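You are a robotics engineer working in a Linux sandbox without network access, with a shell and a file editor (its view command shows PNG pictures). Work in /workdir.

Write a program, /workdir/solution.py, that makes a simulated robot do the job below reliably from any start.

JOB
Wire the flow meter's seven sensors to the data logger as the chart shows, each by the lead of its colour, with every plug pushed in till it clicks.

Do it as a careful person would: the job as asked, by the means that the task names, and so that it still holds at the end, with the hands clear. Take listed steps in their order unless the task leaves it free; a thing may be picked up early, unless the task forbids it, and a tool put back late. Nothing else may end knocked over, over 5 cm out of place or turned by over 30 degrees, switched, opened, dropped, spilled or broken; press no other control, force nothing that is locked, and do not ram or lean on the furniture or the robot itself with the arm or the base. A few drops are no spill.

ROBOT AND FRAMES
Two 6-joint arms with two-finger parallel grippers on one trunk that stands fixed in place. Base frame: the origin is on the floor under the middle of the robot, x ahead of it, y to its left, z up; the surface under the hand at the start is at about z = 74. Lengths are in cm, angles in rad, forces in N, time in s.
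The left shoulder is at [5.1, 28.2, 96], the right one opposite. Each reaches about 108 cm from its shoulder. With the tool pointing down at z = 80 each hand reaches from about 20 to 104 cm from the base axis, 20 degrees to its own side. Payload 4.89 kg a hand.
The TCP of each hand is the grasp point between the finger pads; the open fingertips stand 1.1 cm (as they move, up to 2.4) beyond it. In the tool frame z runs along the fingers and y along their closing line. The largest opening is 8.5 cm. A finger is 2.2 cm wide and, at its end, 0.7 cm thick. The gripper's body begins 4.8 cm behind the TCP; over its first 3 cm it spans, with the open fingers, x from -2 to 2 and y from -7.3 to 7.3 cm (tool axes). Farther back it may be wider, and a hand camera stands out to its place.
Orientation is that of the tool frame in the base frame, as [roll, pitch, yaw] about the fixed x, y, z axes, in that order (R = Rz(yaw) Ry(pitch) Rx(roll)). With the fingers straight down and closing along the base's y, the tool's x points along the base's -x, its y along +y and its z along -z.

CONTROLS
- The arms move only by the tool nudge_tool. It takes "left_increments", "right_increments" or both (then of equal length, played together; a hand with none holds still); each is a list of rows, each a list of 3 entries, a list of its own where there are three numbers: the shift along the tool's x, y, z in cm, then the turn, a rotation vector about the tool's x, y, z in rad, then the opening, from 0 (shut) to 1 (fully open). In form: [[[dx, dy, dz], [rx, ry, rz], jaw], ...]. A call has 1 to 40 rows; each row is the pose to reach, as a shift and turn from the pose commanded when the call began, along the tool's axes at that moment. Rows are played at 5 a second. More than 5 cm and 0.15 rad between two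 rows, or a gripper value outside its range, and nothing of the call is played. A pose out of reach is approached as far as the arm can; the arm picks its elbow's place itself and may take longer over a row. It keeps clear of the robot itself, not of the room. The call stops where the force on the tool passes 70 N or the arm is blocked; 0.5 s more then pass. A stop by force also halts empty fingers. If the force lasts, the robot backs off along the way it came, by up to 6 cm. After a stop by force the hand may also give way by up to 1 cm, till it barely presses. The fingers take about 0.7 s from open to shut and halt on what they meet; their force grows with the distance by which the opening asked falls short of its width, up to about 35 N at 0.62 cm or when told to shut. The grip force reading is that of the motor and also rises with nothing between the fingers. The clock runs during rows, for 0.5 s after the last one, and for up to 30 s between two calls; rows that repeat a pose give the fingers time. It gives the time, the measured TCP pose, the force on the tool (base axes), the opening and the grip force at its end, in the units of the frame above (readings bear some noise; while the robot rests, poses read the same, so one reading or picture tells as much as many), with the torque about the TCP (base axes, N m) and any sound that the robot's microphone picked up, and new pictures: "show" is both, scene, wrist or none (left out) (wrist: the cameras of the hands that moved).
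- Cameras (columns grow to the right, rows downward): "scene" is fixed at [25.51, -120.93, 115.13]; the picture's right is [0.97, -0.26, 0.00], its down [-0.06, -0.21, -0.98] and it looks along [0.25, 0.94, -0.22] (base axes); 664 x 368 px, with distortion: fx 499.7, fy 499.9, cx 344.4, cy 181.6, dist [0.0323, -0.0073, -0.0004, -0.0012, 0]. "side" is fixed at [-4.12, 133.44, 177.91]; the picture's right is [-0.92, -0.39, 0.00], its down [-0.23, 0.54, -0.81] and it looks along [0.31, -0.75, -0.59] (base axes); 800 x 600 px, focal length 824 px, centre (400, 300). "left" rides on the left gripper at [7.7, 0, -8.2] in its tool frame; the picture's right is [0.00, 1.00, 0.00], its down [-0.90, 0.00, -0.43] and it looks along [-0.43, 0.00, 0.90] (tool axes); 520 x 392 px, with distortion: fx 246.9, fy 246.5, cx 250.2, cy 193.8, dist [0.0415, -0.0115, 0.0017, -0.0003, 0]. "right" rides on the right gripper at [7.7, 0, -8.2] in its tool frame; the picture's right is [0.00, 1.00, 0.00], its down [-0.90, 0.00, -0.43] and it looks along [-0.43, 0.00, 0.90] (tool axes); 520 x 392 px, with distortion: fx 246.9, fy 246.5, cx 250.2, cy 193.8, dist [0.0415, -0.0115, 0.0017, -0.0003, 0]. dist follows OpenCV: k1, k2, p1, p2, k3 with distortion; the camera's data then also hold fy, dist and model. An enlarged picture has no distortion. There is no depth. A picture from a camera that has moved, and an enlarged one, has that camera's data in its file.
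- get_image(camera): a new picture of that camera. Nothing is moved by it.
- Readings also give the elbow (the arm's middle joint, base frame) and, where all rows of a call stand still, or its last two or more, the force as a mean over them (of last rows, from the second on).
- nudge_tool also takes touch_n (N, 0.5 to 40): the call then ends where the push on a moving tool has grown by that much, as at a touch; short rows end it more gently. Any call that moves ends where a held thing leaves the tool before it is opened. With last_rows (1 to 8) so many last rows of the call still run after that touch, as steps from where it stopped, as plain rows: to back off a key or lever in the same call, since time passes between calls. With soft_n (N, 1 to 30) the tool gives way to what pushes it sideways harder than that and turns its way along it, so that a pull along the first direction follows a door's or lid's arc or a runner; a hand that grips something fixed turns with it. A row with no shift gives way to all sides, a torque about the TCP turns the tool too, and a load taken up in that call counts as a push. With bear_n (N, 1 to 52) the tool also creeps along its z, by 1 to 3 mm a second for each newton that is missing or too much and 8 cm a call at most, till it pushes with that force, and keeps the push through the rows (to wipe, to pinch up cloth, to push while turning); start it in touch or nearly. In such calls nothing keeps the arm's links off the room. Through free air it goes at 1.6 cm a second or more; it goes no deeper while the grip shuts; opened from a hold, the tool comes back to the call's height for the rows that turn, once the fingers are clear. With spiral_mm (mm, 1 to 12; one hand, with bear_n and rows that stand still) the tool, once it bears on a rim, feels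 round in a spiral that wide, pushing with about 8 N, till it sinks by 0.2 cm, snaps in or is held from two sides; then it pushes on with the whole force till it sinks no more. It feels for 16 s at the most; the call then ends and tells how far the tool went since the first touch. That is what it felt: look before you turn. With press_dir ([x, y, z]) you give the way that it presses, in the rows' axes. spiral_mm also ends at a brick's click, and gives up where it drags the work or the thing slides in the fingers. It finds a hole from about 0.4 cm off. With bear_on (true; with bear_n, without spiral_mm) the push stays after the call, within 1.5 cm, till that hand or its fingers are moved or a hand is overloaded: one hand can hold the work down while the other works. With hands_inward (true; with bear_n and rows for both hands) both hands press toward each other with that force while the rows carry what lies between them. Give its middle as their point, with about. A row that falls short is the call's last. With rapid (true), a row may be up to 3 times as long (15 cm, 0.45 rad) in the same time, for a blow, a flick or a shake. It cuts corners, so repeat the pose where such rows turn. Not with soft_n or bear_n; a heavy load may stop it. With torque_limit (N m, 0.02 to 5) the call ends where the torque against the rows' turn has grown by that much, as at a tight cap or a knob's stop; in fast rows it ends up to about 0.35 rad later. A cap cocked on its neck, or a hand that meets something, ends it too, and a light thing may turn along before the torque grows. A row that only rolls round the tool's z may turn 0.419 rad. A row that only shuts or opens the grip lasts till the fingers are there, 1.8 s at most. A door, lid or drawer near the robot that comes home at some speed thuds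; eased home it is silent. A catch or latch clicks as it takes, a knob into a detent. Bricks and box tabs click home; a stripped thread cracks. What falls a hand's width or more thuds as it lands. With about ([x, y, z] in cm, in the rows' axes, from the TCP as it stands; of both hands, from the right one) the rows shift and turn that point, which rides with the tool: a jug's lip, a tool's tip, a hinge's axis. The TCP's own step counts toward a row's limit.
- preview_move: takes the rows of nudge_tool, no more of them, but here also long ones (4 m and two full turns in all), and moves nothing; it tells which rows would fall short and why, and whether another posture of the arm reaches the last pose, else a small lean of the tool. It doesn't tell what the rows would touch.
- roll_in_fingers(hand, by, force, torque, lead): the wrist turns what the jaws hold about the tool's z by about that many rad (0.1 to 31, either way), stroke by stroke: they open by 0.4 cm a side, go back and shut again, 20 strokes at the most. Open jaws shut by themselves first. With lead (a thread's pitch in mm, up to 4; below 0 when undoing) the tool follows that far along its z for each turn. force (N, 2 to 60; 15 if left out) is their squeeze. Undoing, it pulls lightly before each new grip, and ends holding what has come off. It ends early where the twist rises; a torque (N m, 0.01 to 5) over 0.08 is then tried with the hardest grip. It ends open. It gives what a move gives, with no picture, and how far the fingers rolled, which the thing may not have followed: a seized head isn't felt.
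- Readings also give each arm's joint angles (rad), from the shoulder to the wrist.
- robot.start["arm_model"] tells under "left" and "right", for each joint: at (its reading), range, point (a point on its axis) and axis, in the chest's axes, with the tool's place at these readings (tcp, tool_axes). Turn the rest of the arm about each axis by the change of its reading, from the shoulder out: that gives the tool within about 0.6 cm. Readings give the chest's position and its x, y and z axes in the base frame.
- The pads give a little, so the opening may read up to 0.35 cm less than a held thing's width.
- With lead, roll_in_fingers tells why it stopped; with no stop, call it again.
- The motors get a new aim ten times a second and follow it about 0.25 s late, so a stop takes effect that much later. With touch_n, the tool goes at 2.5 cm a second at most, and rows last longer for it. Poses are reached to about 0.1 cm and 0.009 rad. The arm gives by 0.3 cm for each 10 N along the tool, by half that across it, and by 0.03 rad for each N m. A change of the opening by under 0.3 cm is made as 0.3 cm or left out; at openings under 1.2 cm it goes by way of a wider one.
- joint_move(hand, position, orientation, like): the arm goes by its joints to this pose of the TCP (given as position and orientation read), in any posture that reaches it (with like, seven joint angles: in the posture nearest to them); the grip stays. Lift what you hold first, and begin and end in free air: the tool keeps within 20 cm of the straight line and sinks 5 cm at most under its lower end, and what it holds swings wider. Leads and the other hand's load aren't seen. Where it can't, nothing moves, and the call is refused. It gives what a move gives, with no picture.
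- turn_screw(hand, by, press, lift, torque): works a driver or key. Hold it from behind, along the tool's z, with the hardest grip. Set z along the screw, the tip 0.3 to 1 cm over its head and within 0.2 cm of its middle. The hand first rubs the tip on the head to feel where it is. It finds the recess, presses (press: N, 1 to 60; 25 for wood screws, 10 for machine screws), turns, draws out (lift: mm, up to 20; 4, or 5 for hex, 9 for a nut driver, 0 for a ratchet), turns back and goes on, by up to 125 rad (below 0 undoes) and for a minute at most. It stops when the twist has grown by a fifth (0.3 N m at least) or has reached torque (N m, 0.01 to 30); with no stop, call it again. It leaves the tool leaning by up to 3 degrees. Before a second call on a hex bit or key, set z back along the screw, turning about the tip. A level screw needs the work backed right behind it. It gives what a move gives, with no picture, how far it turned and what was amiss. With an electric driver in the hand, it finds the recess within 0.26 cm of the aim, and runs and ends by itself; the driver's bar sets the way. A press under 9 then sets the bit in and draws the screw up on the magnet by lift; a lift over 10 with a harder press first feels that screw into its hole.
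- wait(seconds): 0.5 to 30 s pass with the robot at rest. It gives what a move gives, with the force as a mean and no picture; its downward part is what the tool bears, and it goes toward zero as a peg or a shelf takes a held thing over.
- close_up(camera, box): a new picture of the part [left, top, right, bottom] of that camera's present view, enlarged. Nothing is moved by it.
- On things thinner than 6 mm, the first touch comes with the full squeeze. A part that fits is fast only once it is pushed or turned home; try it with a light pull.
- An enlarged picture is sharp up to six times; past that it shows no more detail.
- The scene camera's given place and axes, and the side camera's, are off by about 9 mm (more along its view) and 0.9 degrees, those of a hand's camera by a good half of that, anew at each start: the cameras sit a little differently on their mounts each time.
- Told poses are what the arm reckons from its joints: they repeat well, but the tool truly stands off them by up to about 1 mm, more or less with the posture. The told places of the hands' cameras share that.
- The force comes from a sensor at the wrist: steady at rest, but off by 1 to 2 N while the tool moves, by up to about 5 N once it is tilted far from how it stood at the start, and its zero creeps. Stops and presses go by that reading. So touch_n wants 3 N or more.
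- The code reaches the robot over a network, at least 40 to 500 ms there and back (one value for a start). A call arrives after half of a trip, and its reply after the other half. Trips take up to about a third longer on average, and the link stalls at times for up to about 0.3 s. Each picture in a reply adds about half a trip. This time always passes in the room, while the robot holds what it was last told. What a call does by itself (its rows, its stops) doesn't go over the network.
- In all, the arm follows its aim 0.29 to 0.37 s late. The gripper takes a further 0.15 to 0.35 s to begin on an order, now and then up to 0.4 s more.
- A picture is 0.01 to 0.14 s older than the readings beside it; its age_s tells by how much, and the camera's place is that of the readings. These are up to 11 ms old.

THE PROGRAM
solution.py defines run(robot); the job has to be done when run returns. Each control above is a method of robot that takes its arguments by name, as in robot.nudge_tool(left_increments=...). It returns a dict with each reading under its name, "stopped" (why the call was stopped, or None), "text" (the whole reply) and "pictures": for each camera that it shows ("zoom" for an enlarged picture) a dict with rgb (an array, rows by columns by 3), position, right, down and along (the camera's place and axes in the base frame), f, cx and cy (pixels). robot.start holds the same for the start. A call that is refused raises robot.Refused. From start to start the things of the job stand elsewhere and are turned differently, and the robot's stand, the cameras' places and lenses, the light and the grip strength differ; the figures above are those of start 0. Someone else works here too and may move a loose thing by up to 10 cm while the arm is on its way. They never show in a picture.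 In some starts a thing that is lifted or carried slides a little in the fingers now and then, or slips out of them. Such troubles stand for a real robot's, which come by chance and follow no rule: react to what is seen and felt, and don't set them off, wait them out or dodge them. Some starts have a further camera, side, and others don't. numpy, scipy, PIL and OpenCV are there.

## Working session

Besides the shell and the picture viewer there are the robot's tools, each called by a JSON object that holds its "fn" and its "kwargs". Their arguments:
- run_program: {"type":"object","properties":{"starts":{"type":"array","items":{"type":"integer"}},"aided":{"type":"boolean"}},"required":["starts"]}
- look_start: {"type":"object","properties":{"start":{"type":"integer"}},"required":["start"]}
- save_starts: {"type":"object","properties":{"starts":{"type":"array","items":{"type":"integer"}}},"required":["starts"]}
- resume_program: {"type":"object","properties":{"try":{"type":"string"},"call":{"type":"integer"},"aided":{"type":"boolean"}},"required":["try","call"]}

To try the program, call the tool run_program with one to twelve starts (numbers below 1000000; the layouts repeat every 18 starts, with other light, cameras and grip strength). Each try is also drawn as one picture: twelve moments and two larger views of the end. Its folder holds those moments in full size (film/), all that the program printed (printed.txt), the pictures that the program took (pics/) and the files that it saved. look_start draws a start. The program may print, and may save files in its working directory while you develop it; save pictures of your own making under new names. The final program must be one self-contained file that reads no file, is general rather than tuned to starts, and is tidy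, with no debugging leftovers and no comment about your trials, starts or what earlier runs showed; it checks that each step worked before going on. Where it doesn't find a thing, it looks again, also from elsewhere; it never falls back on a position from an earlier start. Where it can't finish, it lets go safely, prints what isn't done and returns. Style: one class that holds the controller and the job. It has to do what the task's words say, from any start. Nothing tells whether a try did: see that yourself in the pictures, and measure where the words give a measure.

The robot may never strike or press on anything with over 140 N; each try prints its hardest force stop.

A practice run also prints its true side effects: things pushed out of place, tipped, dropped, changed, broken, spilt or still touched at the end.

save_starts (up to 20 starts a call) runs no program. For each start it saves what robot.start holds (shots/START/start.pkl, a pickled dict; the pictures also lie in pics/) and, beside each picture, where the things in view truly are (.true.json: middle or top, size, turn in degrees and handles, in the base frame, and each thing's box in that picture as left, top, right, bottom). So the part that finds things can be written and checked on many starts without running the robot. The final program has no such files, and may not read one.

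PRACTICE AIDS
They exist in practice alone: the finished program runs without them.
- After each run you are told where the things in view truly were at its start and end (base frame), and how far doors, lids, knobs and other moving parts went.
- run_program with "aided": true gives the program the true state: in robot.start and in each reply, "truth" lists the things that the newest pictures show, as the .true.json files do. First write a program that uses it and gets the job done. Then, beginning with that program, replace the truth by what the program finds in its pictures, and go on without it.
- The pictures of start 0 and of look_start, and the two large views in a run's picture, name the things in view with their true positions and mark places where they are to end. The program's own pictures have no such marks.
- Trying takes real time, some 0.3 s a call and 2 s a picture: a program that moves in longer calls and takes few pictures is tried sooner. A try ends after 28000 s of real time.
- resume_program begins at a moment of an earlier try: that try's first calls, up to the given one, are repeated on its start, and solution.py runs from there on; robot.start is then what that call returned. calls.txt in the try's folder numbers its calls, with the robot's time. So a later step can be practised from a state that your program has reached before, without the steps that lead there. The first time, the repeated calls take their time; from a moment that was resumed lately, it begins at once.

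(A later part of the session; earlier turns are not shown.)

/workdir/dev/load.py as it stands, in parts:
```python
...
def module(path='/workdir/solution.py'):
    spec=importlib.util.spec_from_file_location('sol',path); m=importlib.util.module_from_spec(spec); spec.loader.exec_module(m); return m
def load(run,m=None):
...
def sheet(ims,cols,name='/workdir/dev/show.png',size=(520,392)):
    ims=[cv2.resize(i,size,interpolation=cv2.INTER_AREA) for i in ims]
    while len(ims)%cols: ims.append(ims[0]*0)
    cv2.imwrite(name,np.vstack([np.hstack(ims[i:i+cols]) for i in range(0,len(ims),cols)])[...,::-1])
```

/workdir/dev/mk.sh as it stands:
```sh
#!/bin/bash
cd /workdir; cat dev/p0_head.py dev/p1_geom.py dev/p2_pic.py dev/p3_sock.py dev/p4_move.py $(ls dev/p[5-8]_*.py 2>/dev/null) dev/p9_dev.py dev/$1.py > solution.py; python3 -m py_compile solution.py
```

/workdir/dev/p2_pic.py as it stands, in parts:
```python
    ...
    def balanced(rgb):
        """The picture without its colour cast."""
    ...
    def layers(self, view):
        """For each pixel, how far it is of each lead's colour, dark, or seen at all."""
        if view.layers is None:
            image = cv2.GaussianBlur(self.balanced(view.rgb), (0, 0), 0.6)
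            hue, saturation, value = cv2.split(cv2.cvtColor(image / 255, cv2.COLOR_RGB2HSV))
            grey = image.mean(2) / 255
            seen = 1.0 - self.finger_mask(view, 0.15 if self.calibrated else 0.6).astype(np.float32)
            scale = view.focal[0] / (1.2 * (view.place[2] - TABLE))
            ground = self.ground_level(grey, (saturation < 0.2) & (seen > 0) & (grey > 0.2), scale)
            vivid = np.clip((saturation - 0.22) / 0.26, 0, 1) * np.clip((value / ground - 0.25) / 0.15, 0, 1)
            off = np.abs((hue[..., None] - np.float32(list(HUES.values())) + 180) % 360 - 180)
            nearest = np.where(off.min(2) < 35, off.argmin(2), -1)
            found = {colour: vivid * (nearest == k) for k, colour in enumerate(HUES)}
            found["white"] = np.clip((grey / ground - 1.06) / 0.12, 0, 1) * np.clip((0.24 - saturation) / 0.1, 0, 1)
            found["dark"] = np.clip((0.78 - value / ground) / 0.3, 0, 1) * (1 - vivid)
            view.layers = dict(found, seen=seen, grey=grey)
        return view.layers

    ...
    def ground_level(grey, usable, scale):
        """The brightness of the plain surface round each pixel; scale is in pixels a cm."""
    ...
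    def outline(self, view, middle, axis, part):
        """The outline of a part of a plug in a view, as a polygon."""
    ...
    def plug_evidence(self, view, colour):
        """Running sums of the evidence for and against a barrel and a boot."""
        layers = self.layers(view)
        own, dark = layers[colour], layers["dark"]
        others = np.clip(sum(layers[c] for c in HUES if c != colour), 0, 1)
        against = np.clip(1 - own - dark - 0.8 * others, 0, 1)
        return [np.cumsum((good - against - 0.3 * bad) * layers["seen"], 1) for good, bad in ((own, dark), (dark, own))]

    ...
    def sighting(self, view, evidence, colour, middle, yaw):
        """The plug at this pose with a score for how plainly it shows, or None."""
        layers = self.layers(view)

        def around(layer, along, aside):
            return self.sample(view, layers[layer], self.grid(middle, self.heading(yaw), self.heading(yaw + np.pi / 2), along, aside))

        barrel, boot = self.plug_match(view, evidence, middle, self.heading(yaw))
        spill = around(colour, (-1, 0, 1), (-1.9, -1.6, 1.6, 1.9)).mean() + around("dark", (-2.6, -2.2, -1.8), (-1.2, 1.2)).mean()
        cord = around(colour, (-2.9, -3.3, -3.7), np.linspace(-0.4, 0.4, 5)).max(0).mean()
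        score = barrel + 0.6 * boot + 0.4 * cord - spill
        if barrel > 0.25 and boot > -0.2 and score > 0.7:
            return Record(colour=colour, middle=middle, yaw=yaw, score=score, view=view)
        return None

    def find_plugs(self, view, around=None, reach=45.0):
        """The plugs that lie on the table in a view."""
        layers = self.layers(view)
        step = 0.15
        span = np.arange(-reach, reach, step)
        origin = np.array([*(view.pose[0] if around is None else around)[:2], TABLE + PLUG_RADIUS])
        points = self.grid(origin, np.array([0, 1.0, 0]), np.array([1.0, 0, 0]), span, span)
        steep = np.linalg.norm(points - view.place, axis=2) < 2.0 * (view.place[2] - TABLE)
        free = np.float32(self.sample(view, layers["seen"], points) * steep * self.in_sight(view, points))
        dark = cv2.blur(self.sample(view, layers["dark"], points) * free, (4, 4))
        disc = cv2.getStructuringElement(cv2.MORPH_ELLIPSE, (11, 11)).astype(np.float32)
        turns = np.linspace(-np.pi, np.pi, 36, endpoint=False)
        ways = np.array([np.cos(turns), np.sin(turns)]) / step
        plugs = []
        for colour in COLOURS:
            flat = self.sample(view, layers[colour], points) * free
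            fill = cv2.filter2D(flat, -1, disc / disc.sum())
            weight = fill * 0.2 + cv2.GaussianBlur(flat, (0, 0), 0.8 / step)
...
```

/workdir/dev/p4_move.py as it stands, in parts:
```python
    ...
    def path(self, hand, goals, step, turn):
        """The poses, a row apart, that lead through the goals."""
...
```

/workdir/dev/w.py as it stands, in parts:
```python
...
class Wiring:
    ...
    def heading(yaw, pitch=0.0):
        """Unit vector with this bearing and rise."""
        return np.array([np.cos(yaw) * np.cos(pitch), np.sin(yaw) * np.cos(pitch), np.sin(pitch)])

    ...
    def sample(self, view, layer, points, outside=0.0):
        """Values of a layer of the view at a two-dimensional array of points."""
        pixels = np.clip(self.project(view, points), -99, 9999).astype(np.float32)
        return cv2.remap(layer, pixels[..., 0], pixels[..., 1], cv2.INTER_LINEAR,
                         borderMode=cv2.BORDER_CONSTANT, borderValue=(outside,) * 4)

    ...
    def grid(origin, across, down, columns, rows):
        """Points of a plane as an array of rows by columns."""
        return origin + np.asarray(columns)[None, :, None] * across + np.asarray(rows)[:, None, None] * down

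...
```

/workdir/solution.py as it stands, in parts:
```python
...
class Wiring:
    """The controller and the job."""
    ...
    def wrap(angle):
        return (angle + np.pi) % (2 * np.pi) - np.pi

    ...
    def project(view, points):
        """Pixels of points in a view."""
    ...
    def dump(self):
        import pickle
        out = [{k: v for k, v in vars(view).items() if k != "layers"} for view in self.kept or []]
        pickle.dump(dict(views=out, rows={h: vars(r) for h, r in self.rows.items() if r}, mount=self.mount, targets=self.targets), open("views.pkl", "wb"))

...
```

```bash
cd /workdir/dev; for f in load.py hv.py ov.py t21.py t18.py fake.py x4.py; do echo "--- $f"; cat $f; done; ls /workdir/runs; ls /workdir/runs/012_start7 | head -20; du -sh /workdir/runs; df -h /workdir | tail -1; free -m
```

```text
--- load.py
import sys,pickle,importlib.util,copy
import numpy as np,cv2
from types import SimpleNamespace as Record
np.set_printoptions(precision=3,suppress=True,linewidth=200)
def module(path='/workdir/solution.py'):
    spec=importlib.util.spec_from_file_location('sol',path); m=importlib.util.module_from_spec(spec); spec.loader.exec_module(m); return m
def load(run,m=None):
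    m=m or module()
    import re
    s=int(re.search(r'start(\d+)',run).group(1))%18
    W=m.Wiring(Record(start=pickle.load(open(f'/workdir/shots/{s}/start.pkl','rb'))))
    D=pickle.load(open(run+'/views.pkl','rb'))
    W.mount=D['mount']; W.rows={h:Record(**r) for h,r in D['rows'].items()}; W.calibrated=True; W.targets=D.get('targets',{})
    V=[Record(layers=None,**v) for v in D['views']]
    for v in V: W.mounted(v,W.mount[v.hand])
    return W,V
def sheet(ims,cols,name='/workdir/dev/show.png',size=(520,392)):
    ims=[cv2.resize(i,size,interpolation=cv2.INTER_AREA) for i in ims]
    while len(ims)%cols: ims.append(ims[0]*0)
    cv2.imwrite(name,np.vstack([np.hstack(ims[i:i+cols]) for i in range(0,len(ims),cols)])[...,::-1])
--- hv.py
from load import *
# hv.py cols run:colour:tLO-HI ... : hover views with the fitted plug and the planned grasp
m=module(); ims=[]
for a in sys.argv[2:]:
    r,c,t=a.split(':'); lo,hi=map(float,t.split('-'))
    W,V=load('/workdir/runs/'+r,m)
    for v in V:
        if v.tag in('hover','over') and lo<=v.time<=hi:
            W.seated=v.seated
            P=[p for p in W.find_plugs(v) if p.colour==c]
            im=cv2.resize(v.rgb,None,fx=3,fy=3,interpolation=cv2.INTER_CUBIC)
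            ctr=np.array([260,196])*3
            for p in P[:1]:
                for part in (m.BARREL,m.BOOT): cv2.polylines(im,[np.int32((W.outline(v,p.middle,W.heading(p.yaw),part)+0.5)*3)],True,(255,0,255),1)
                g=W.best_grasp(p,[])
                print(r,v.tag,v.time,W.in_row(W.rows[v.hand],p.middle),round(p.yaw,2),round(p.score,2),g and (g.kind,round(g.cost,1),round(g.yaw,2),g.lean))
                ctr=np.int32(W.project(v,p.middle)*3)
            x,y=np.clip(ctr-(290,220),0,(1560-580,1176-440))
            im=im[y:y+440,x:x+580][::-1,::-1].copy(); cv2.putText(im,f'{r[9:]} {v.tag} t{v.time:.0f}',(5,20),0,0.6,(255,255,0),2); ims.append(im)
n=int(sys.argv[1]); w=min(580,1760//n); sheet(ims,n,size=(w,w*440//580))
--- ov.py
from load import *
# ov.py run_start[:tag[:indices]] ...
ims=[]
for a in sys.argv[2:]:
    r,tag,idx=(a.split(':')+['',''])[:3]
    W,V=load(f'/workdir/runs/{r}')
    O=[v for v in V if v.tag in (tag or 'over').split('+')]
    if idx.startswith('t'):
        lo,hi=map(float,idx[1:].split('-')); O=[v for v in O if lo<=v.time<=hi]
    elif idx: O=[O[int(k)] for k in idx.split(',')]
    for v in O:
        im=v.rgb[::-1,::-1].copy(); cv2.putText(im,f'{r[9:]} {v.tag} t{v.time:.0f}',(5,20),0,0.6,(255,255,0),2); ims.append(im)
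n=int(sys.argv[1]); w=min(520,1760//n)
sheet(ims,n,size=(w,w*392//520))
--- t21.py
from load import *
m=module(); ims=[]
for r,t in (('012_start8',629),('012_start8',621),('012_start7',673),('012_start1',481)):
    W,V=load('/workdir/runs/'+r,m)
    v=min((v for v in V if v.tag in('hover','over')),key=lambda v:abs(v.time-t))
    L=W.layers(v)
    ims+= [v.rgb[::-1,::-1].copy(),np.uint8(255*np.dstack([L['dark'],L['white'],L['seen']*0.4]))[::-1,::-1].copy()]
sheet(ims,4,size=(440,332))
--- t18.py
from load import *
import time
ims=[]
for r,k in (('009_start0',-1),('009_start13',-1),('009_start13',9),('009_start1',0),('009_start5',8),('009_start0',9)):
    W,V=load('/workdir/runs/'+r)
    v=[v for v in V if v.tag=='over'][k]
    W.seated=v.seated
    t=time.time(); P=W.find_plugs(v); t1=time.time()-t
    im=cv2.resize(v.rgb,None,fx=2,fy=2,interpolation=cv2.INTER_CUBIC)
    out=[]
    for p in P:
        for s,pt,b in W.follow_cord(p):
            a,c=W.project(v,[pt+0.3*np.array([0,0,1]),pt+0.3*np.array([0,0,1])+0.4*W.heading(b)])*2+0.5
            cv2.circle(im,tuple(int(x) for x in a),2,(0,0,0),-1)
        g=W.best_grasp(p,[])
        out.append((p.colour[0],g and (g.kind,round(g.cost,1),round(g.behind,1),g.lean)))
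        if g:
            for sgn in (-1,1):
                c=W.corners((-1.1,1.1),(sgn*g.opening/2,sgn*(g.opening/2+0.7)),(0,))[[0,1,3,2]]
                pts=g.tip+c[:,:1]*W.heading(g.yaw)+c[:,1:2]*W.heading(g.yaw+np.pi/2)
                cv2.polylines(im,[np.int32(W.project(v,pts)*2+0.5)],True,(255,0,255),1)
    print(r,round(t1,2),round(time.time()-t,2),out)
    ims.append(im[::-1,::-1][200:700,100:1000].copy())
sheet(ims,2,size=(900,500))
--- fake.py
# dry run of the control flow against recorded pictures, to catch plain errors
from load import *
import os,random,sys
from scipy.spatial.transform import Rotation as R
m=module(); run=sys.argv[1]; W,V=load('/workdir/runs/'+run,m); random.seed(int(sys.argv[2]) if len(sys.argv)>2 else 0)
os.makedirs('/tmp/fake',exist_ok=True); os.chdir('/tmp/fake')
class Fake:
    class Refused(Exception): pass
    def __init__(s): s.start=W.robot.start; s.s=dict(s.start); s.s.pop('pictures'); s.s['stopped']=None; s.n=0
    def nudge_tool(s,**k):
        s.s=dict(s.s); s.s['heard']=None; s.s['time_s']+=1; s.n+=1
        for h in m.HANDS:
            rows=k.get(h+'_increments')
            if not rows: continue
            assert 1<=len(rows)<=40
            prev=np.zeros(3); 
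            for r in rows: assert np.linalg.norm(np.array(r[0])-prev)<=5 and 0<=r[2]<=1; prev=np.array(r[0])
            A=R.from_euler('xyz',s.s[h+'_orientation']); p=np.array(s.s[h+'_position'])+A.apply(rows[-1][0])
            if k.get('bear_n',0)>15 and random.random()<0.7: p=p+A.apply(k['press_dir'])*0.3; s.s['heard']='snap' if random.random()<0.7 else None
            s.s[h+'_position']=list(p); s.s[h+'_orientation']=list((A*R.from_rotvec(rows[-1][1])).as_euler('xyz'))
            w=s.s[h+'_gripper_width']
            s.s[h+'_gripper_width']=rows[-1][2]*8.5 if rows[-1][2]>0 else {5.0:3.0,1.5:0.35,1.6:0.8,2.2:1.4,2.6:1.4}.get(round(w,1),w)
        return s.s
    def pic(s,h,zoom):
        p=np.array(s.s[h+'_position']); A=R.from_euler('xyz',s.s[h+'_orientation']).as_matrix()
        v=min((v for v in V if v.hand==h and (v.focal[0]>300)==zoom),key=lambda v:np.linalg.norm(v.pose[0]-p)+10*np.abs(v.pose[1]-A).sum()+random.random())
        return dict(rgb=v.rgb,position=v.told_place,right=v.told_axes[:,0],down=v.told_axes[:,1],along=v.told_axes[:,2],f=v.focal[0],fy=v.focal[1],cx=v.centre[0],cy=v.centre[1],dist=v.dist)
    def get_image(s,camera): return dict(pictures={camera:s.pic(camera,False)})
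    def close_up(s,camera,box): return dict(pictures={'zoom':s.pic(camera,True)})
    def wait(s,seconds): return s.s
f=Fake(); m.run(f); print(f.n)
--- x4.py


def run(robot):
    job = Wiring.resumed(robot, "009_start13")
    h = "left"
    held = Record(colour="orange", middle=np.array([-0.12, 0, 2.04]), axis=np.array([-0.985, 0, 0.17]), width=1.4, grasp=Record(kind="full"))
    row = job.rows[h]
    left = job.heading(row.yaw + np.pi / 2)
    try:
        for dy, dz in ((0, 0), (0.1, 0), (-0.1, 0), (0, 0.1), (0, -0.1), (0.2, 0), (-0.2, 0), (0, 0.2), (0, -0.2), (0.3, 0), (0, 0.3), (0, -0.3), (0, 0)):
            job.tag = "held"
            ok = job.check_hold(h, held)
            def at(gap):
                p, a = job.facing_socket(h, held, gap)
                return p + dy * left + dz * UP, a
            job.tag = "push"
            job.move({h: [at(0.7)]}, step=0.4)
            job.move({h: [at(-0.9)]}, step=0.15, touch_n=4)
            d0 = job.depth(h, held)
            out = [job.clicked()]
            for force in (20, 45):
                job.state = robot.nudge_tool(left_increments=[[[0, 0, 0], [0, 0, 0], 0.0]] * 8, bear_n=force, press_dir=(job.heading(row.yaw) @ job.pose(h)[1]).tolist())
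                job.trace([h])
                out += [force, job.clicked(), round(job.depth(h, held), 2), job.state["left_ft_force"], round(job.state["left_orientation"][1], 2)]
                if job.clicked():
                    break
            print(dy, dz, ok, held.middle.round(2), held.axis.round(2), "touch", round(d0, 2), *out)
            job.tag = "pull"
            for _ in range(3):
                if job.move({h: [job.facing_socket(h, held, 1.5)]}, step=0.3):
                    break
            if not job.holds(h, held):
                break
    finally:
        job.dump()
002_start0
003_start0
004_start0
005_start0
005_start14
006_start1
006_start10
006_start11
006_start13
006_start14
006_start16
006_start17
006_start3
006_start5
006_start8
006_start9
007_start1
008_start0
008_start1
009_start0
009_start1
009_start13
009_start5
010_start13
011_start13
012_start0
012_start1
012_start11
012_start13
012_start14
012_start17
012_start2
012_start3
012_start4
012_start6
012_start7
012_start8
calls.txt
film
film.png
pics
printed.txt
solution.py
trace.txt
views.pkl
1.6G	/workdir/runs
/dev/vda        252G  3.3G   78G   4% /
               total        used        free      shared  buff/cache   available
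Mem:            3984         338        3304          13         565        3646
Swap:              0           0           0
```

View /workdir/start0/pics/000_side.png

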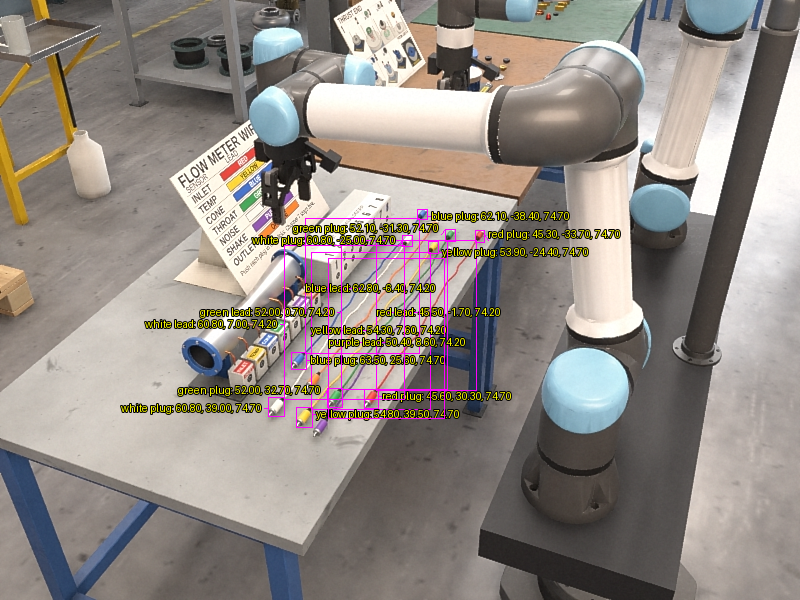

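```bash
cd /workdir/dev; ./mk.sh x3; python3 t21.py; for s in 2 3 6 14 17 8 1 7; do echo "== $s"; cat ../runs/012_start$s/printed.txt; echo; tail -3 ../runs/012_start$s/trace.txt | cut -c1-200; ls ../runs/012_start$s; done
```

```text
== 2
lof+ lpf+ lwf+ lgf+ lbe> lbf+ lrf> lyf+ 
pick l 343.6 [63.99, 24.95, 76.72] [3.141, 0.168, -1.555] F [-0.7, -0.1, 0.2] w 1.39 31.6   
carry l 352.6 [76.46, 26.5, 85.75] [3.141, 0.168, -1.555] F [-1.0, -0.1, -0.3] w 1.39 31.9   
carry l 357.5 [77.89, 26.46, 79.61] [-3.14, 0.168, -3.138] F [-0.8, -0.2, 0.7] w 1.39 31.9   
calls.txt
film
film.png
pics
printed.txt
solution.py
trace.txt
== 3
lof+ lpf+ lwf+ lgf+ lrf> lbe> lbf+ lyf+ lrf+ 
pick r 383.7 [60.02, -18.57, 76.73] [3.141, 0.171, 1.59] F [0.1, 0.3, -0.2] w 1.41 43.6   
carry r 392.6 [72.58, -16.28, 84.92] [3.141, 0.171, 1.59] F [-0.2, -0.2, -1.0] w 1.41 44.0   
carry r 401.0 [78.02, -4.76, 79.66] [-3.14, 0.173, 3.14] F [-0.1, 0.0, -0.8] w 1.41 43.7   
calls.txt
film
film.png
pics
printed.txt
solution.py
trace.txt
== 6
loc> lof+ lpf+ lwf+ lbf> lgf+ lrf> lbf+ lyf+ lrf+ rrf+ 
pick r 442.4 [66.09, -40.48, 76.87] [2.998, 0.164, 1.545] F [0.1, 0.3, 0.8] w 1.44 32.9   
carry r 451.2 [66.74, -27.57, 82.72] [3.086, 0.197, 2.485] F [-0.2, 0.4, 0.6] w 1.44 32.7   
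carry r 456.9 [67.97, -18.66, 79.91] [-3.141, 0.164, 3.14] F [0.4, 0.6, 0.9] w 1.44 32.6   
calls.txt
film
film.png
pics
printed.txt
solution.py
trace.txt
== 14
lof+ lpf+ lwf+ lgf+ lbe> lbf+ 
pick l 264.9 [31.43, -17.89, 76.77] [3.14, 0.164, -1.581] F [-2.1, -0.9, 1.9] w 1.39 36.6   
carry l 273.7 [43.71, -15.53, 85.07] [3.14, 0.164, -1.581] F [-2.0, 0.2, 0.5] w 1.39 37.2   
carry l 279.7 [47.97, -13.46, 79.72] [3.136, 0.159, 3.138] F [-0.8, -0.8, -0.5] w 1.39 37.1   
calls.txt
film
film.png
pics
printed.txt
solution.py
trace.txt
== 17
los+ lbf> lpf+ lwf+ lrf> lgf+ lbs+ lyf+ lrf+ rrf+ rws+ rbe0 rbe0 rb? rge> ryf+ rof+ 
pick r 622.0 [54.73, -24.23, 76.72] [-3.141, 0.166, 1.475] F [-0.7, 1.0, 0.4] w 1.4 33.1   
carry r 630.9 [66.63, -25.23, 85.49] [-3.142, 0.167, 1.595] F [-0.8, 1.4, -0.3] w 1.4 32.8   
carry r 635.5 [67.93, -25.18, 79.69] [-3.14, 0.166, -3.135] F [-0.5, 0.5, 0.0] w 1.4 32.9   
calls.txt
film
film.png
pics
printed.txt
solution.py
trace.txt
== 8
lof+ lpf+ lbe> lwf+ lrf> lgf+ lbf+ lyf+ lrf+ rbe> rb? rbf+ ryf+ rof+ rwe0 rre> rrf+ rwe0 rwe0 rpf> rgf+ rpf+ rw? rw? gave up
Not clicked home in the data logger: white.

# 872.0 take white [] None
hover l 875.1 [38.05, 71.92, 108.07] [-3.14, 0.001, -2.637] F [0.1, 0.5, 0.8] w 8.53 0.1   
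hover r 878.5 [37.9, -71.93, 108.06] [3.138, 0.002, 2.639] F [0.2, 1.0, -0.3] w 8.53 0.0   
calls.txt
film
film.png
pics
printed.txt
solution.py
trace.txt
views.pkl
== 1
lof+ lpf+ lwf+ lgf+ lbe> lbe> lbf+ lyf+ lrf+ rbe> rbf+ rrs+ rwb> rw? rwf+ rye> ryf+ rof+ rgf+ rpf+ 
# 750.0 stands red -0.17 -0.06 -0.05 0.91 0.01
over l 754.5 [38.07, 72.06, 107.98] [-3.134, -0.001, -2.646] F [0.4, 0.0, 0.4] w 8.52 0.2   
over r 755.8 [38.03, -72.04, 107.97] [-3.14, 0.002, 2.639] F [-0.6, 0.9, 0.4] w 8.52 0.1   
calls.txt
film
film.png
pics
printed.txt
solution.py
trace.txt
views.pkl
== 7
los+ lpf+ lwf+ lgf+ lbe> lbf+ lyf+ lrf+ rbe> rbf+ rrb> rrf- rrf+ rw? rys+ rof+ rwe0 rwe> rwf+ rpf> rgf+ rpf+ 
# 870.1 stands red 0.04 0.04 0.01 0.92 0.37
over l 876.1 [38.04, 71.88, 108.05] [-3.14, -0.002, -2.639] F [-0.5, 0.5, 0.2] w 8.5 0.1   
over r 877.5 [38.0, -72.0, 107.99] [3.138, -0.005, 2.636] F [-1.2, 0.9, 0.0] w 8.5 0.1   
calls.txt
film
film.png
pics
printed.txt
solution.py
trace.txt
views.pkl
```

View /workdir/dev/show.png

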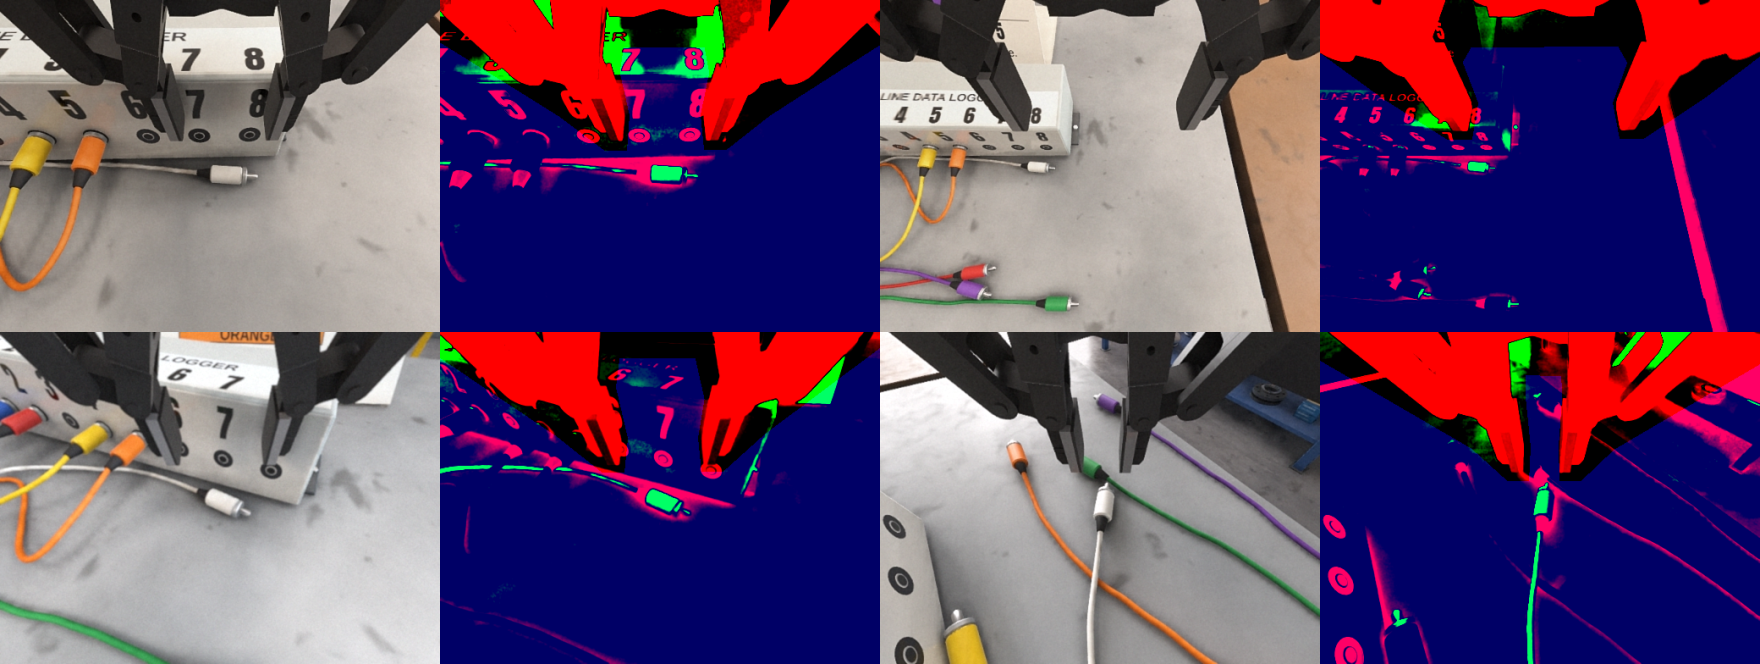

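```bash
cd /workdir/dev; cat > t22.py <<'E'
from load import *
import glob,os
m=module()
R={}
for r in sorted(glob.glob('/workdir/runs/012_*'))+sorted(glob.glob('/workdir/runs/009_*')):
    if not os.path.exists(r+'/views.pkl'): continue
    W,V=load(r,m)
    for v in V[::3]:
        if v.tag not in('hover','over'): continue
        W.seated=v.seated
        P=W.find_plugs(v)
        L=W.layers(v)
        image=cv2.GaussianBlur(W.balanced(v.rgb),(0,0),0.6)/255
        val=image.max(2); sat=cv2.cvtColor(image,cv2.COLOR_RGB2HSV)[...,1]
        g=W.ground_level(L['grey'],(sat<0.2)&(L['seen']>0)&(L['grey']>0.2),v.focal[0]/(1.2*(v.place[2]-74)))
        rel=val/g
        for p in P:
            if p.score<1.2: continue
            a=lambda al,asd: W.sample(v,rel,W.grid(p.middle,W.heading(p.yaw),W.heading(p.yaw+np.pi/2),al,asd))
            R.setdefault((r[14:],v.tag),[]).append((a((-1.9,-1.7),(0,)).mean(),a((-1.9,-1.7),(-0.9,0.9)).mean(1).min(),a((-1,0,1),(-1.1,1.1)).mean(1).min(),a((1.9,2.1),(-0.6,0.6)).mean(1).min()))
        v.layers=None
    for t in('over','hover'):
        k=(r[14:],t); x=np.array(R[k]); print(k,len(x),'boot',np.percentile(x[:,0],(5,50,95)).round(2),'beside boot',np.percentile(x[:,1],(5,50)).round(2),'beside barrel',np.percentile(x[:,2],(5,50)).round(2),'pin',np.percentile(x[:,3],(5,50)).round(2),flush=True)
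E
time python3 t22.py
```

```text
('012_start0', 'over') 7 boot [0.36 0.38 0.39] beside boot [0.8  0.81] beside barrel [0.73 0.82] pin [0.58 0.75]
('012_start0', 'hover') 11 boot [0.31 0.37 0.43] beside boot [0.21 0.71] beside barrel [0.23 0.69] pin [0.24 0.8 ]
('012_start1', 'over') 7 boot [0.22 0.26 0.49] beside boot [0.53 0.62] beside barrel [0.59 0.72] pin [0.57 0.69]
('012_start1', 'hover') 8 boot [0.21 0.26 0.45] beside boot [0.27 0.75] beside barrel [0.49 0.78] pin [0.56 0.83]
('012_start11', 'over') 25 boot [0.25 0.29 0.45] beside boot [0.52 0.77] beside barrel [0.58 0.75] pin [0.58 0.75]
('012_start11', 'hover') 5 boot [0.22 0.26 0.29] beside boot [0.26 0.68] beside barrel [0.6  0.74] pin [0.59 0.8 ]
('012_start13', 'over') 14 boot [0.26 0.36 0.48] beside boot [0.55 0.77] beside barrel [0.59 0.76] pin [0.56 0.7 ]
('012_start13', 'hover') 16 boot [0.24 0.29 0.44] beside boot [0.29 0.72] beside barrel [0.34 0.7 ] pin [0.39 0.76]
('012_start4', 'over') 31 boot [0.32 0.35 0.38] beside boot [0.68 0.79] beside barrel [0.67 0.78] pin [0.49 0.76]
('012_start4', 'hover') 6 boot [0.19 0.34 0.37] beside boot [0.54 0.63] beside barrel [0.49 0.71] pin [0.4  0.76]
('012_start7', 'over') 29 boot [0.31 0.32 0.53] beside boot [0.04 0.74] beside barrel [0.63 0.8 ] pin [0.58 0.75]
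('012_start7', 'hover') 11 boot [0.12 0.29 0.36] beside boot [0.17 0.73] beside barrel [0.42 0.71] pin [0.46 0.73]
('012_start8', 'over') 26 boot [0.26 0.34 0.48] beside boot [0.35 0.79] beside barrel [0.62 0.8 ] pin [0.56 0.72]
('012_start8', 'hover') 22 boot [0.18 0.29 0.44] beside boot [0.27 0.77] beside barrel [0.65 0.74] pin [0.5 0.8]
('009_start0', 'over') 19 boot [0.32 0.35 0.39] beside boot [0.6  0.79] beside barrel [0.66 0.79] pin [0.67 0.74]
('009_start0', 'hover') 14 boot [0.26 0.36 0.38] beside boot [0.2  0.72] beside barrel [0.   0.79] pin [0.   0.81]
('009_start1', 'over') 14 boot [0.22 0.25 0.45] beside boot [0.67 0.71] beside barrel [0.73 0.76] pin [0.52 0.83]
('009_start1', 'hover') 3 boot [0.23 0.24 0.26] beside boot [0.41 0.76] beside barrel [0.45 0.62] pin [0.66 0.68]
('009_start13', 'over') 22 boot [0.24 0.3  0.45] beside boot [0.53 0.72] beside barrel [0.44 0.73] pin [0.57 0.75]
('009_start13', 'hover') 12 boot [0.14 0.29 0.43] beside boot [0.29 0.72] beside barrel [0.39 0.73] pin [0.52 0.78]Traceback (most recent call last):
  File "/workdir/dev/t22.py", line 23, in <module>
    k=(r[14:],t); x=np.array(R[k]); print(k,len(x),'boot',np.percentile(x[:,0],(5,50,95)).round(2),'beside boot',np.percentile(x[:,1],(5,50)).round(2),'beside barrel',np.percentile(x[:,2],(5,50)).round(2),'pin',np.percentile(x[:,3],(5,50)).round(2),flush=True)
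                             ~^^^
KeyError: ('009_start5', 'over')

real	0m57.359s
user	0m53.544s
sys	0m4.868s
```

```bash
cd /workdir/dev; cp ../solution.py /tmp/old_solution.py; python3 - <<'E'
s=open('p2_pic.py').read()
s=s.replace('''            found["dark"] = np.clip((0.78 - value / ground) / 0.3, 0, 1) * (1 - vivid)
''','''            found["shade"] = np.clip((0.78 - value / ground) / 0.3, 0, 1) * (1 - vivid)
            found["dark"] = np.clip((0.62 - value / ground) / 0.2, 0, 1) * (1 - vivid)
''')
s=s.replace('''against = np.clip(1 - own - dark - 0.8 * others, 0, 1)''','''against = np.clip(1 - own - (dark + layers["shade"]) / 2 - 0.8 * others, 0, 1)''')
s=s.replace('''spill = around(colour, (-1, 0, 1), (-1.9, -1.6, 1.6, 1.9)).mean() + around("dark", (-2.6, -2.2, -1.8), (-1.2, 1.2)).mean()''','''spill = around(colour, (-1, 0, 1), (-1.9, -1.6, 1.6, 1.9)).mean() + around("dark", (-2.6, -2.2, -1.8), (-1.2, 1.2)).mean(1).min()''')
s=s.replace("each lead's colour, dark, or seen at all","each lead's colour, in shade, dark, or seen at all")
open('p2_pic.py','w').write(s)
E
./mk.sh x3
cat > reg.py <<'E'
# reg.py OLD : compare plug finding of two builds on stored views
from load import *
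import glob,os,hashlib
def scan(path,runs):
    key='/tmp/reg_'+hashlib.md5((open(path).read()+str(runs)).encode()).hexdigest()+'.pkl'
    if os.path.exists(key): return pickle.load(open(key,'rb'))
    m=module(path); out={}
    for r in runs:
        W,V=load(r,m)
        for k,v in enumerate(V):
            if v.tag not in('hover','over'): continue
            W.seated=v.seated
            out[r,k]=[(p.colour,p.middle,p.yaw,p.score) for p in W.find_plugs(v,reach=45 if v.tag=='over' else 16)]
            v.layers=None
    pickle.dump(out,open(key,'wb')); return out
runs=[r for r in sorted(glob.glob('/workdir/runs/012_*'))+sorted(glob.glob('/workdir/runs/009_*'))+sorted(glob.glob('/workdir/runs/01[3-9]_*')) if os.path.exists(r+'/views.pkl')]
if __name__=='__main__':
    if len(sys.argv)>2: scan(sys.argv[1],runs); sys.exit()
    A=scan(sys.argv[1],runs); B=scan('/workdir/solution.py',runs)
    m=module(); D=[]
    same=lambda p,q:p[0]==q[0] and np.linalg.norm(p[1]-q[1])<0.3 and abs(m.Wiring.wrap(p[2]-q[2]))<0.15
    for key in A:
        lost=[p for p in A[key] if not any(same(p,q) for q in B[key])]; new=[p for p in B[key] if not any(same(p,q) for q in A[key])]
        for p in new:
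            q=[q for q in lost if q[0]==p[0] and np.linalg.norm(p[1]-q[1])<3]
            D.append((key,q[0] if q else None,p)); lost=[l for l in lost if not q or l is not q[0]]
        D+=[(key,q,None) for q in lost]
    print(sum(map(len,A.values())),sum(map(len,B.values())),len(D))
    ims=[]; cur=None
    for (r,k),a,b in D[:96]:
        if r!=cur: W,V=load(r,m); cur=r
        v=V[k]; p=a or b
        c=W.project(v,p[1]); half=max(16,4.5*v.focal[0]/np.linalg.norm(p[1]-v.place)); z=72/half
        im=cv2.warpAffine(v.rgb,np.array([[z,0,72-z*c[0]],[0,z,72-z*c[1]]]),(144,144),flags=cv2.INTER_CUBIC)
        for q,col in((a,(255,0,0)),(b,(0,255,255))):
            if q:
                for part in (m.BARREL,m.BOOT): cv2.polylines(im,[np.int32((W.outline(v,q[1],W.heading(q[2]),part)-c)*z+72)],True,col,1)
        im=im[::-1,::-1].copy()
        cv2.putText(im,f'{r[16]}_{r[23:]} {v.tag[0]}{v.time:.0f} {p[0][0]}',(1,10),0,0.38,(255,255,0),1)
        cv2.putText(im,' '.join(f'{q[3]:.1f}' if q else '-' for q in (a,b)),(1,140),0,0.38,(255,255,0),1); ims.append(im)
    sheet(ims,12,size=(144,144))
E
export OMP_NUM_THREADS=1; (python3 reg.py /tmp/old_solution.py x & python3 reg.py /workdir/solution.py x; wait); time python3 reg.py /tmp/old_solution.py
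```

```text
1390 1382 113
real	0m0.559s
user	0m0.416s
sys	0m0.133s
```

View /workdir/dev/show.png

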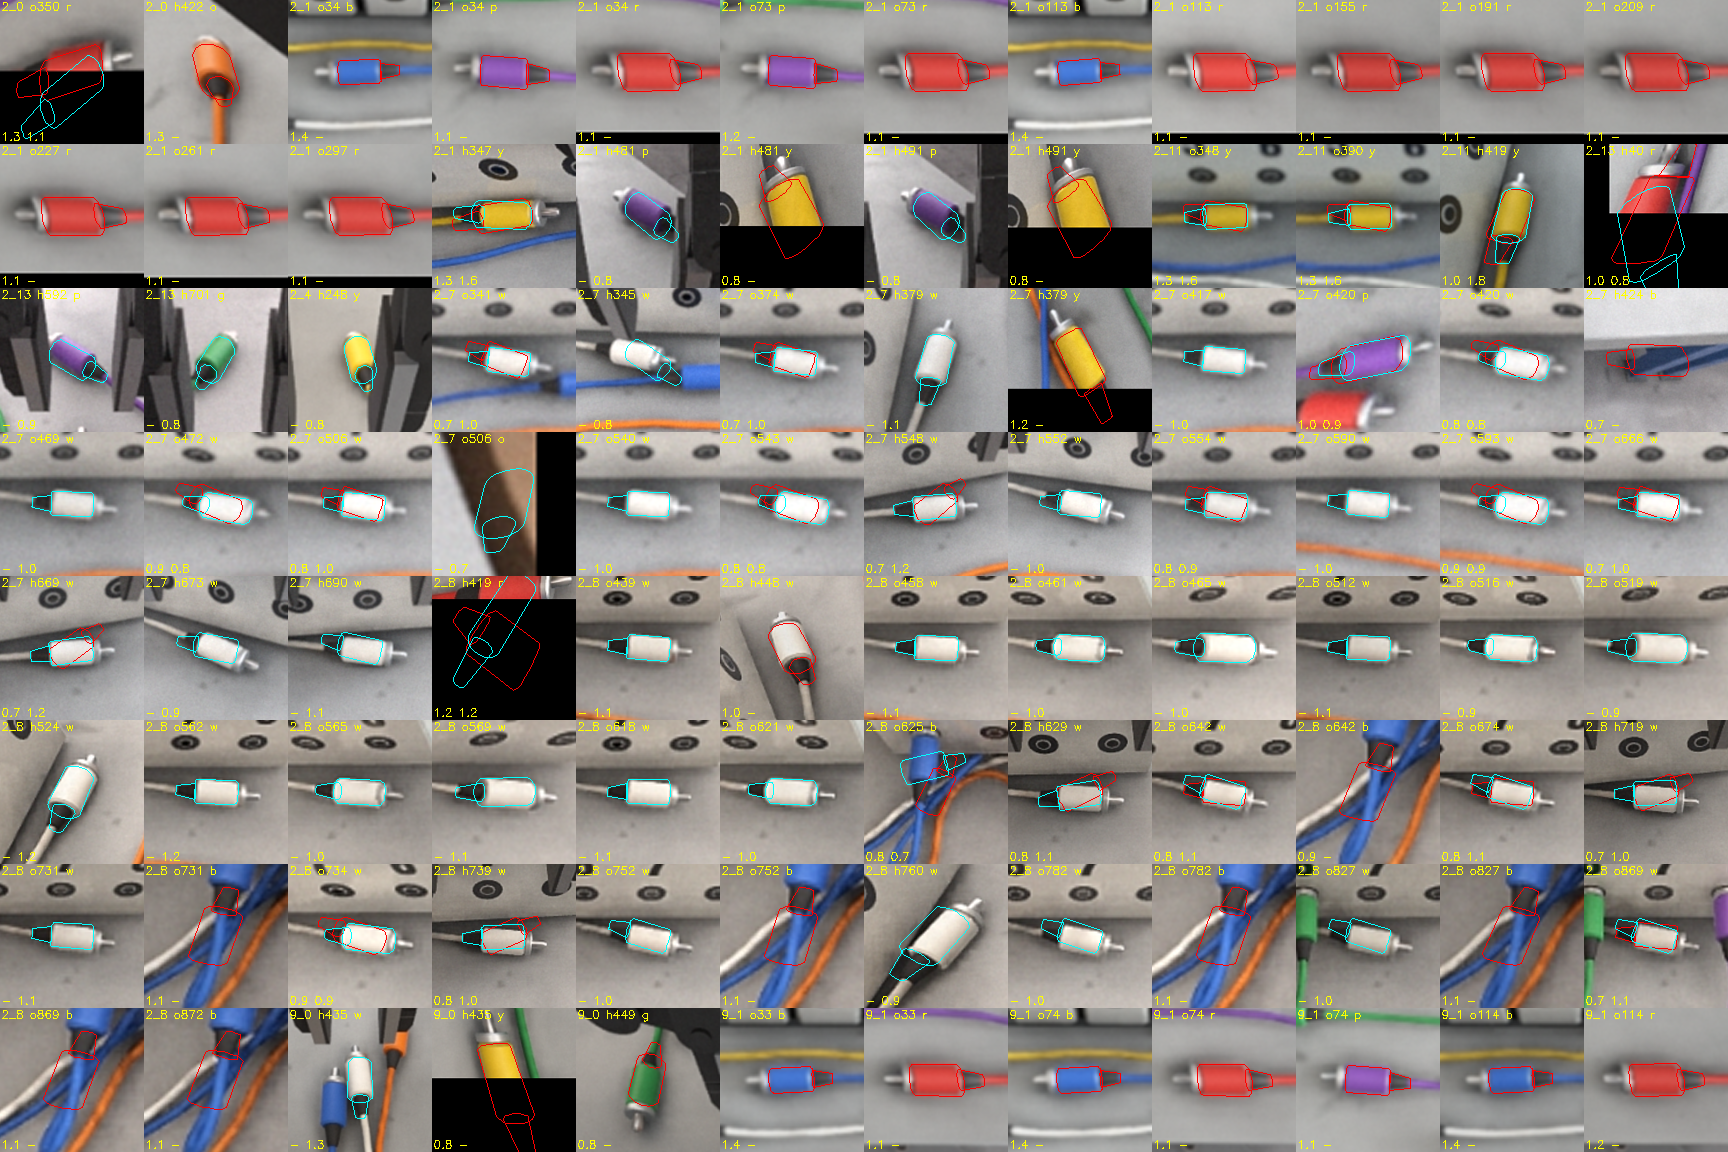

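```bash
cd /workdir/dev; python3 - <<'E'
s=open('p2_pic.py').read()
s=s.replace('''against = np.clip(1 - own - (dark + layers["shade"]) / 2 - 0.8 * others, 0, 1)''','''against = np.clip(1 - own - layers["shade"] - 0.8 * others, 0, 1)''')
s=s.replace('''dark = cv2.blur(self.sample(view, layers["dark"], points) * free, (4, 4))''','''dark = cv2.blur(self.sample(view, layers["shade"], points) * free, (4, 4))''')
s=s.replace('''            found["dark"] = np.clip((0.62 - value / ground) / 0.2, 0, 1) * (1 - vivid)
''','''            darkest = cv2.erode(np.where(seen > 0, value / ground, 1), np.ones((int(8 * scale),) * 2))
            found["dark"] = np.clip((np.clip(darkest, 0.32, 0.5) + 0.3 - value / ground) / 0.2, 0, 1) * (1 - vivid)
''')
open('p2_pic.py','w').write(s)
E
./mk.sh x3; export OMP_NUM_THREADS=1;  time python3 reg.py /tmp/old_solution.py
```

```text
1390 1431 72
real	2m47.922s
user	2m36.489s
sys	0m13.291s
```

View /workdir/dev/show.png

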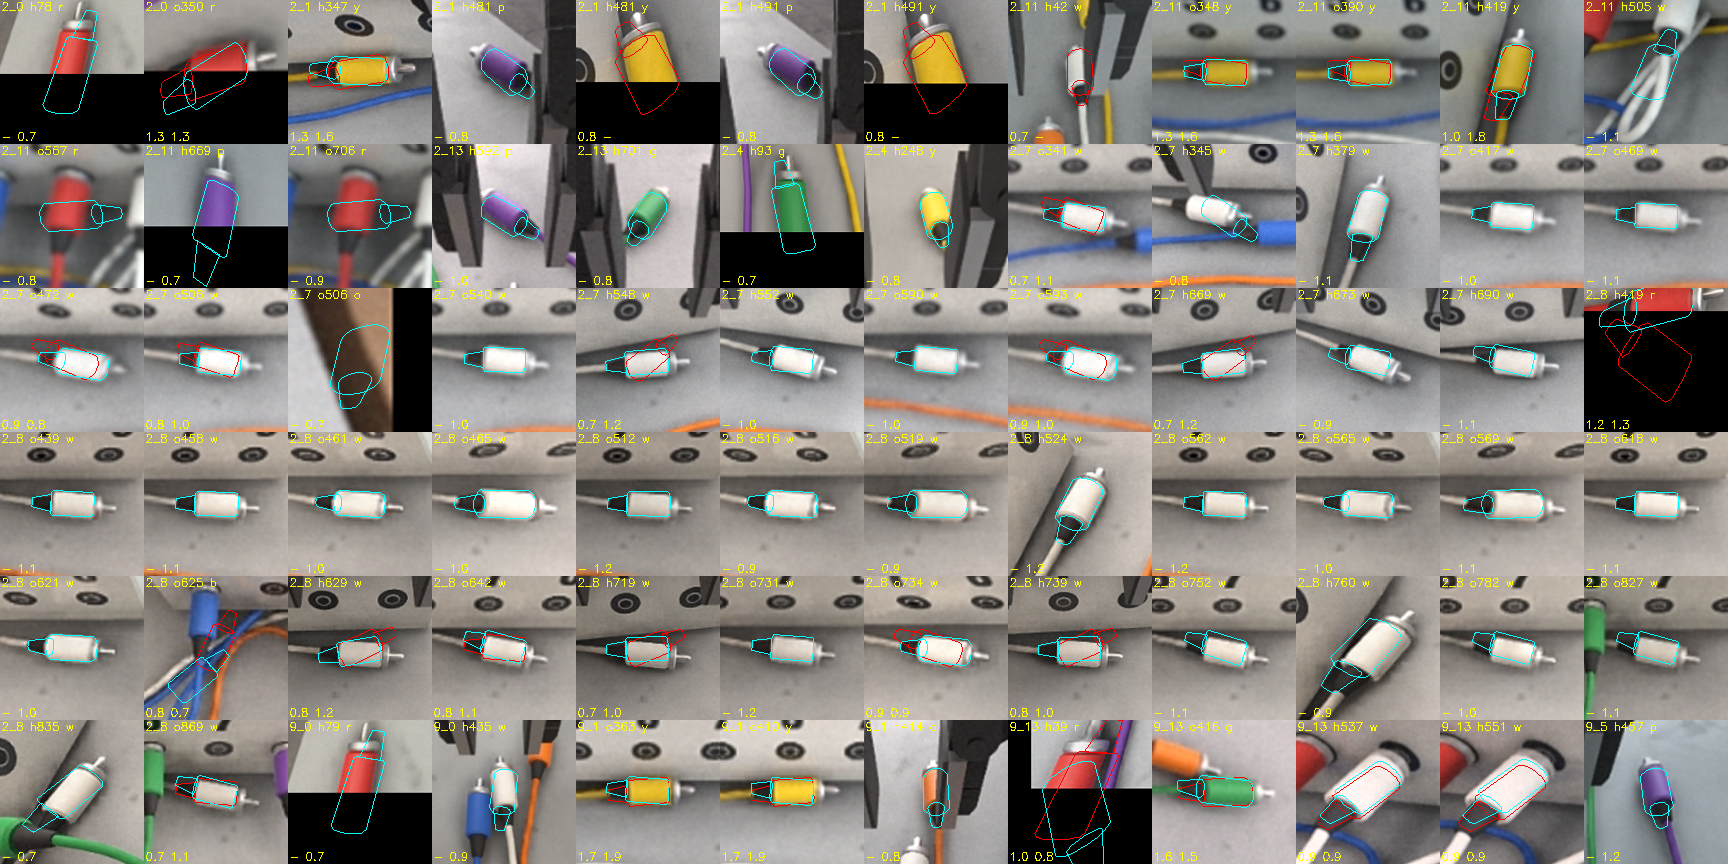

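```bash
cd /workdir/dev; cat > t23.py <<'E'
from reg import *
B=scan('/workdir/solution.py',runs)
for r in runs:
    W,V=load(r)
    for h in ('left','right'):
        o=[];
        for k,v in enumerate(V):
            if (r,k) in B and v.hand==h and 'white' not in v.seated[h] and v.tag=='over':
                s=[p[3] for p in B[r,k] if p[0]=='white']
                o.append(f'{max(s):.1f}' if s else '-')
        hv=[]
        for k,v in enumerate(V):
            if (r,k) in B and v.hand==h and 'white' not in v.seated[h] and v.tag=='hover':
                s=[p[3] for p in B[r,k] if p[0]=='white']
                if s: hv.append(f'{max(s):.1f}')
        print(r[14:],h,' '.join(o[:12]),'| hover',' '.join(hv[:10]))
E
python3 t23.py; python3 ov.py 6 012_start0:over:0 012_start1:over:0 012_start4:over:0 012_start7:over:0 012_start8:over:0 012_start11:over:0 012_start13:over:0 009_start5:over:0 006_start9:over:0 006_start10:over:0 006_start16:over:0 006_start3:over:0 006_start14:over:0 006_start17:over:0
```

```text
012_start0 left 1.4 1.4 1.4 | hover 1.4 1.5
012_start0 right 1.4 1.4 1.4 1.5 | hover 1.5 1.4
012_start1 left 1.5 1.4 1.5 | hover 1.6
012_start1 right 1.5 1.3 1.4 1.4 1.5 1.5 | hover 1.8 1.1
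012_start11 left 1.5 1.4 1.5 | hover 1.5 1.6
012_start11 right 1.3 1.4 1.3 1.2 | hover 1.5 1.4
012_start13 left 1.5 1.4 1.4 | hover 1.3 1.6
012_start13 right 1.4 1.5 1.4 1.4 | hover 1.4 1.3 1.4
012_start4 left 1.5 1.5 1.5 | hover 1.4 1.5
012_start4 right 1.5 1.5 | hover 1.3 1.4
012_start7 left 1.4 1.4 1.5 | hover 1.6 1.5
012_start7 right 1.1 1.0 1.0 0.9 1.1 0.8 1.0 1.0 0.9 1.0 1.0 1.0 | hover 0.8 1.1 1.2 1.0 1.0 1.2 0.9 1.1 1.4
012_start8 left 1.4 1.3 1.4 1.4 | hover 1.3 1.5 1.5
012_start8 right 1.2 1.1 1.1 1.1 1.0 1.0 1.2 0.9 0.9 1.2 1.0 1.1 | hover 1.4 1.0 1.0 1.2 1.2 1.0 1.0 0.9 0.7
009_start0 left 1.4 1.4 1.4 | hover 1.4 1.5
009_start0 right 1.4 1.4 1.3 1.3 1.2 1.3 | hover 1.5 1.6 0.9 1.2
009_start1 left 1.4 1.4 1.4 | hover 1.6
009_start1 right 1.2 1.0 1.0 1.1 | hover 1.5 1.4 1.0
009_start13 left 1.4 1.4 1.4 | hover 1.3 1.6
009_start13 right 0.9 1.2 0.9 1.0 - - - | hover 1.4 1.3 1.4 0.9 0.9
009_start5 left 1.4 1.4 1.4 | hover 1.3 1.5
009_start5 right 1.2 1.4 1.3 1.3 | hover 1.6 1.8 1.1 1.4Traceback (most recent call last):
  File "/workdir/dev/ov.py", line 10, in <module>
    elif idx: O=[O[int(k)] for k in idx.split(',')]
                 ~^^^^^^^^
IndexError: list index out of range
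```

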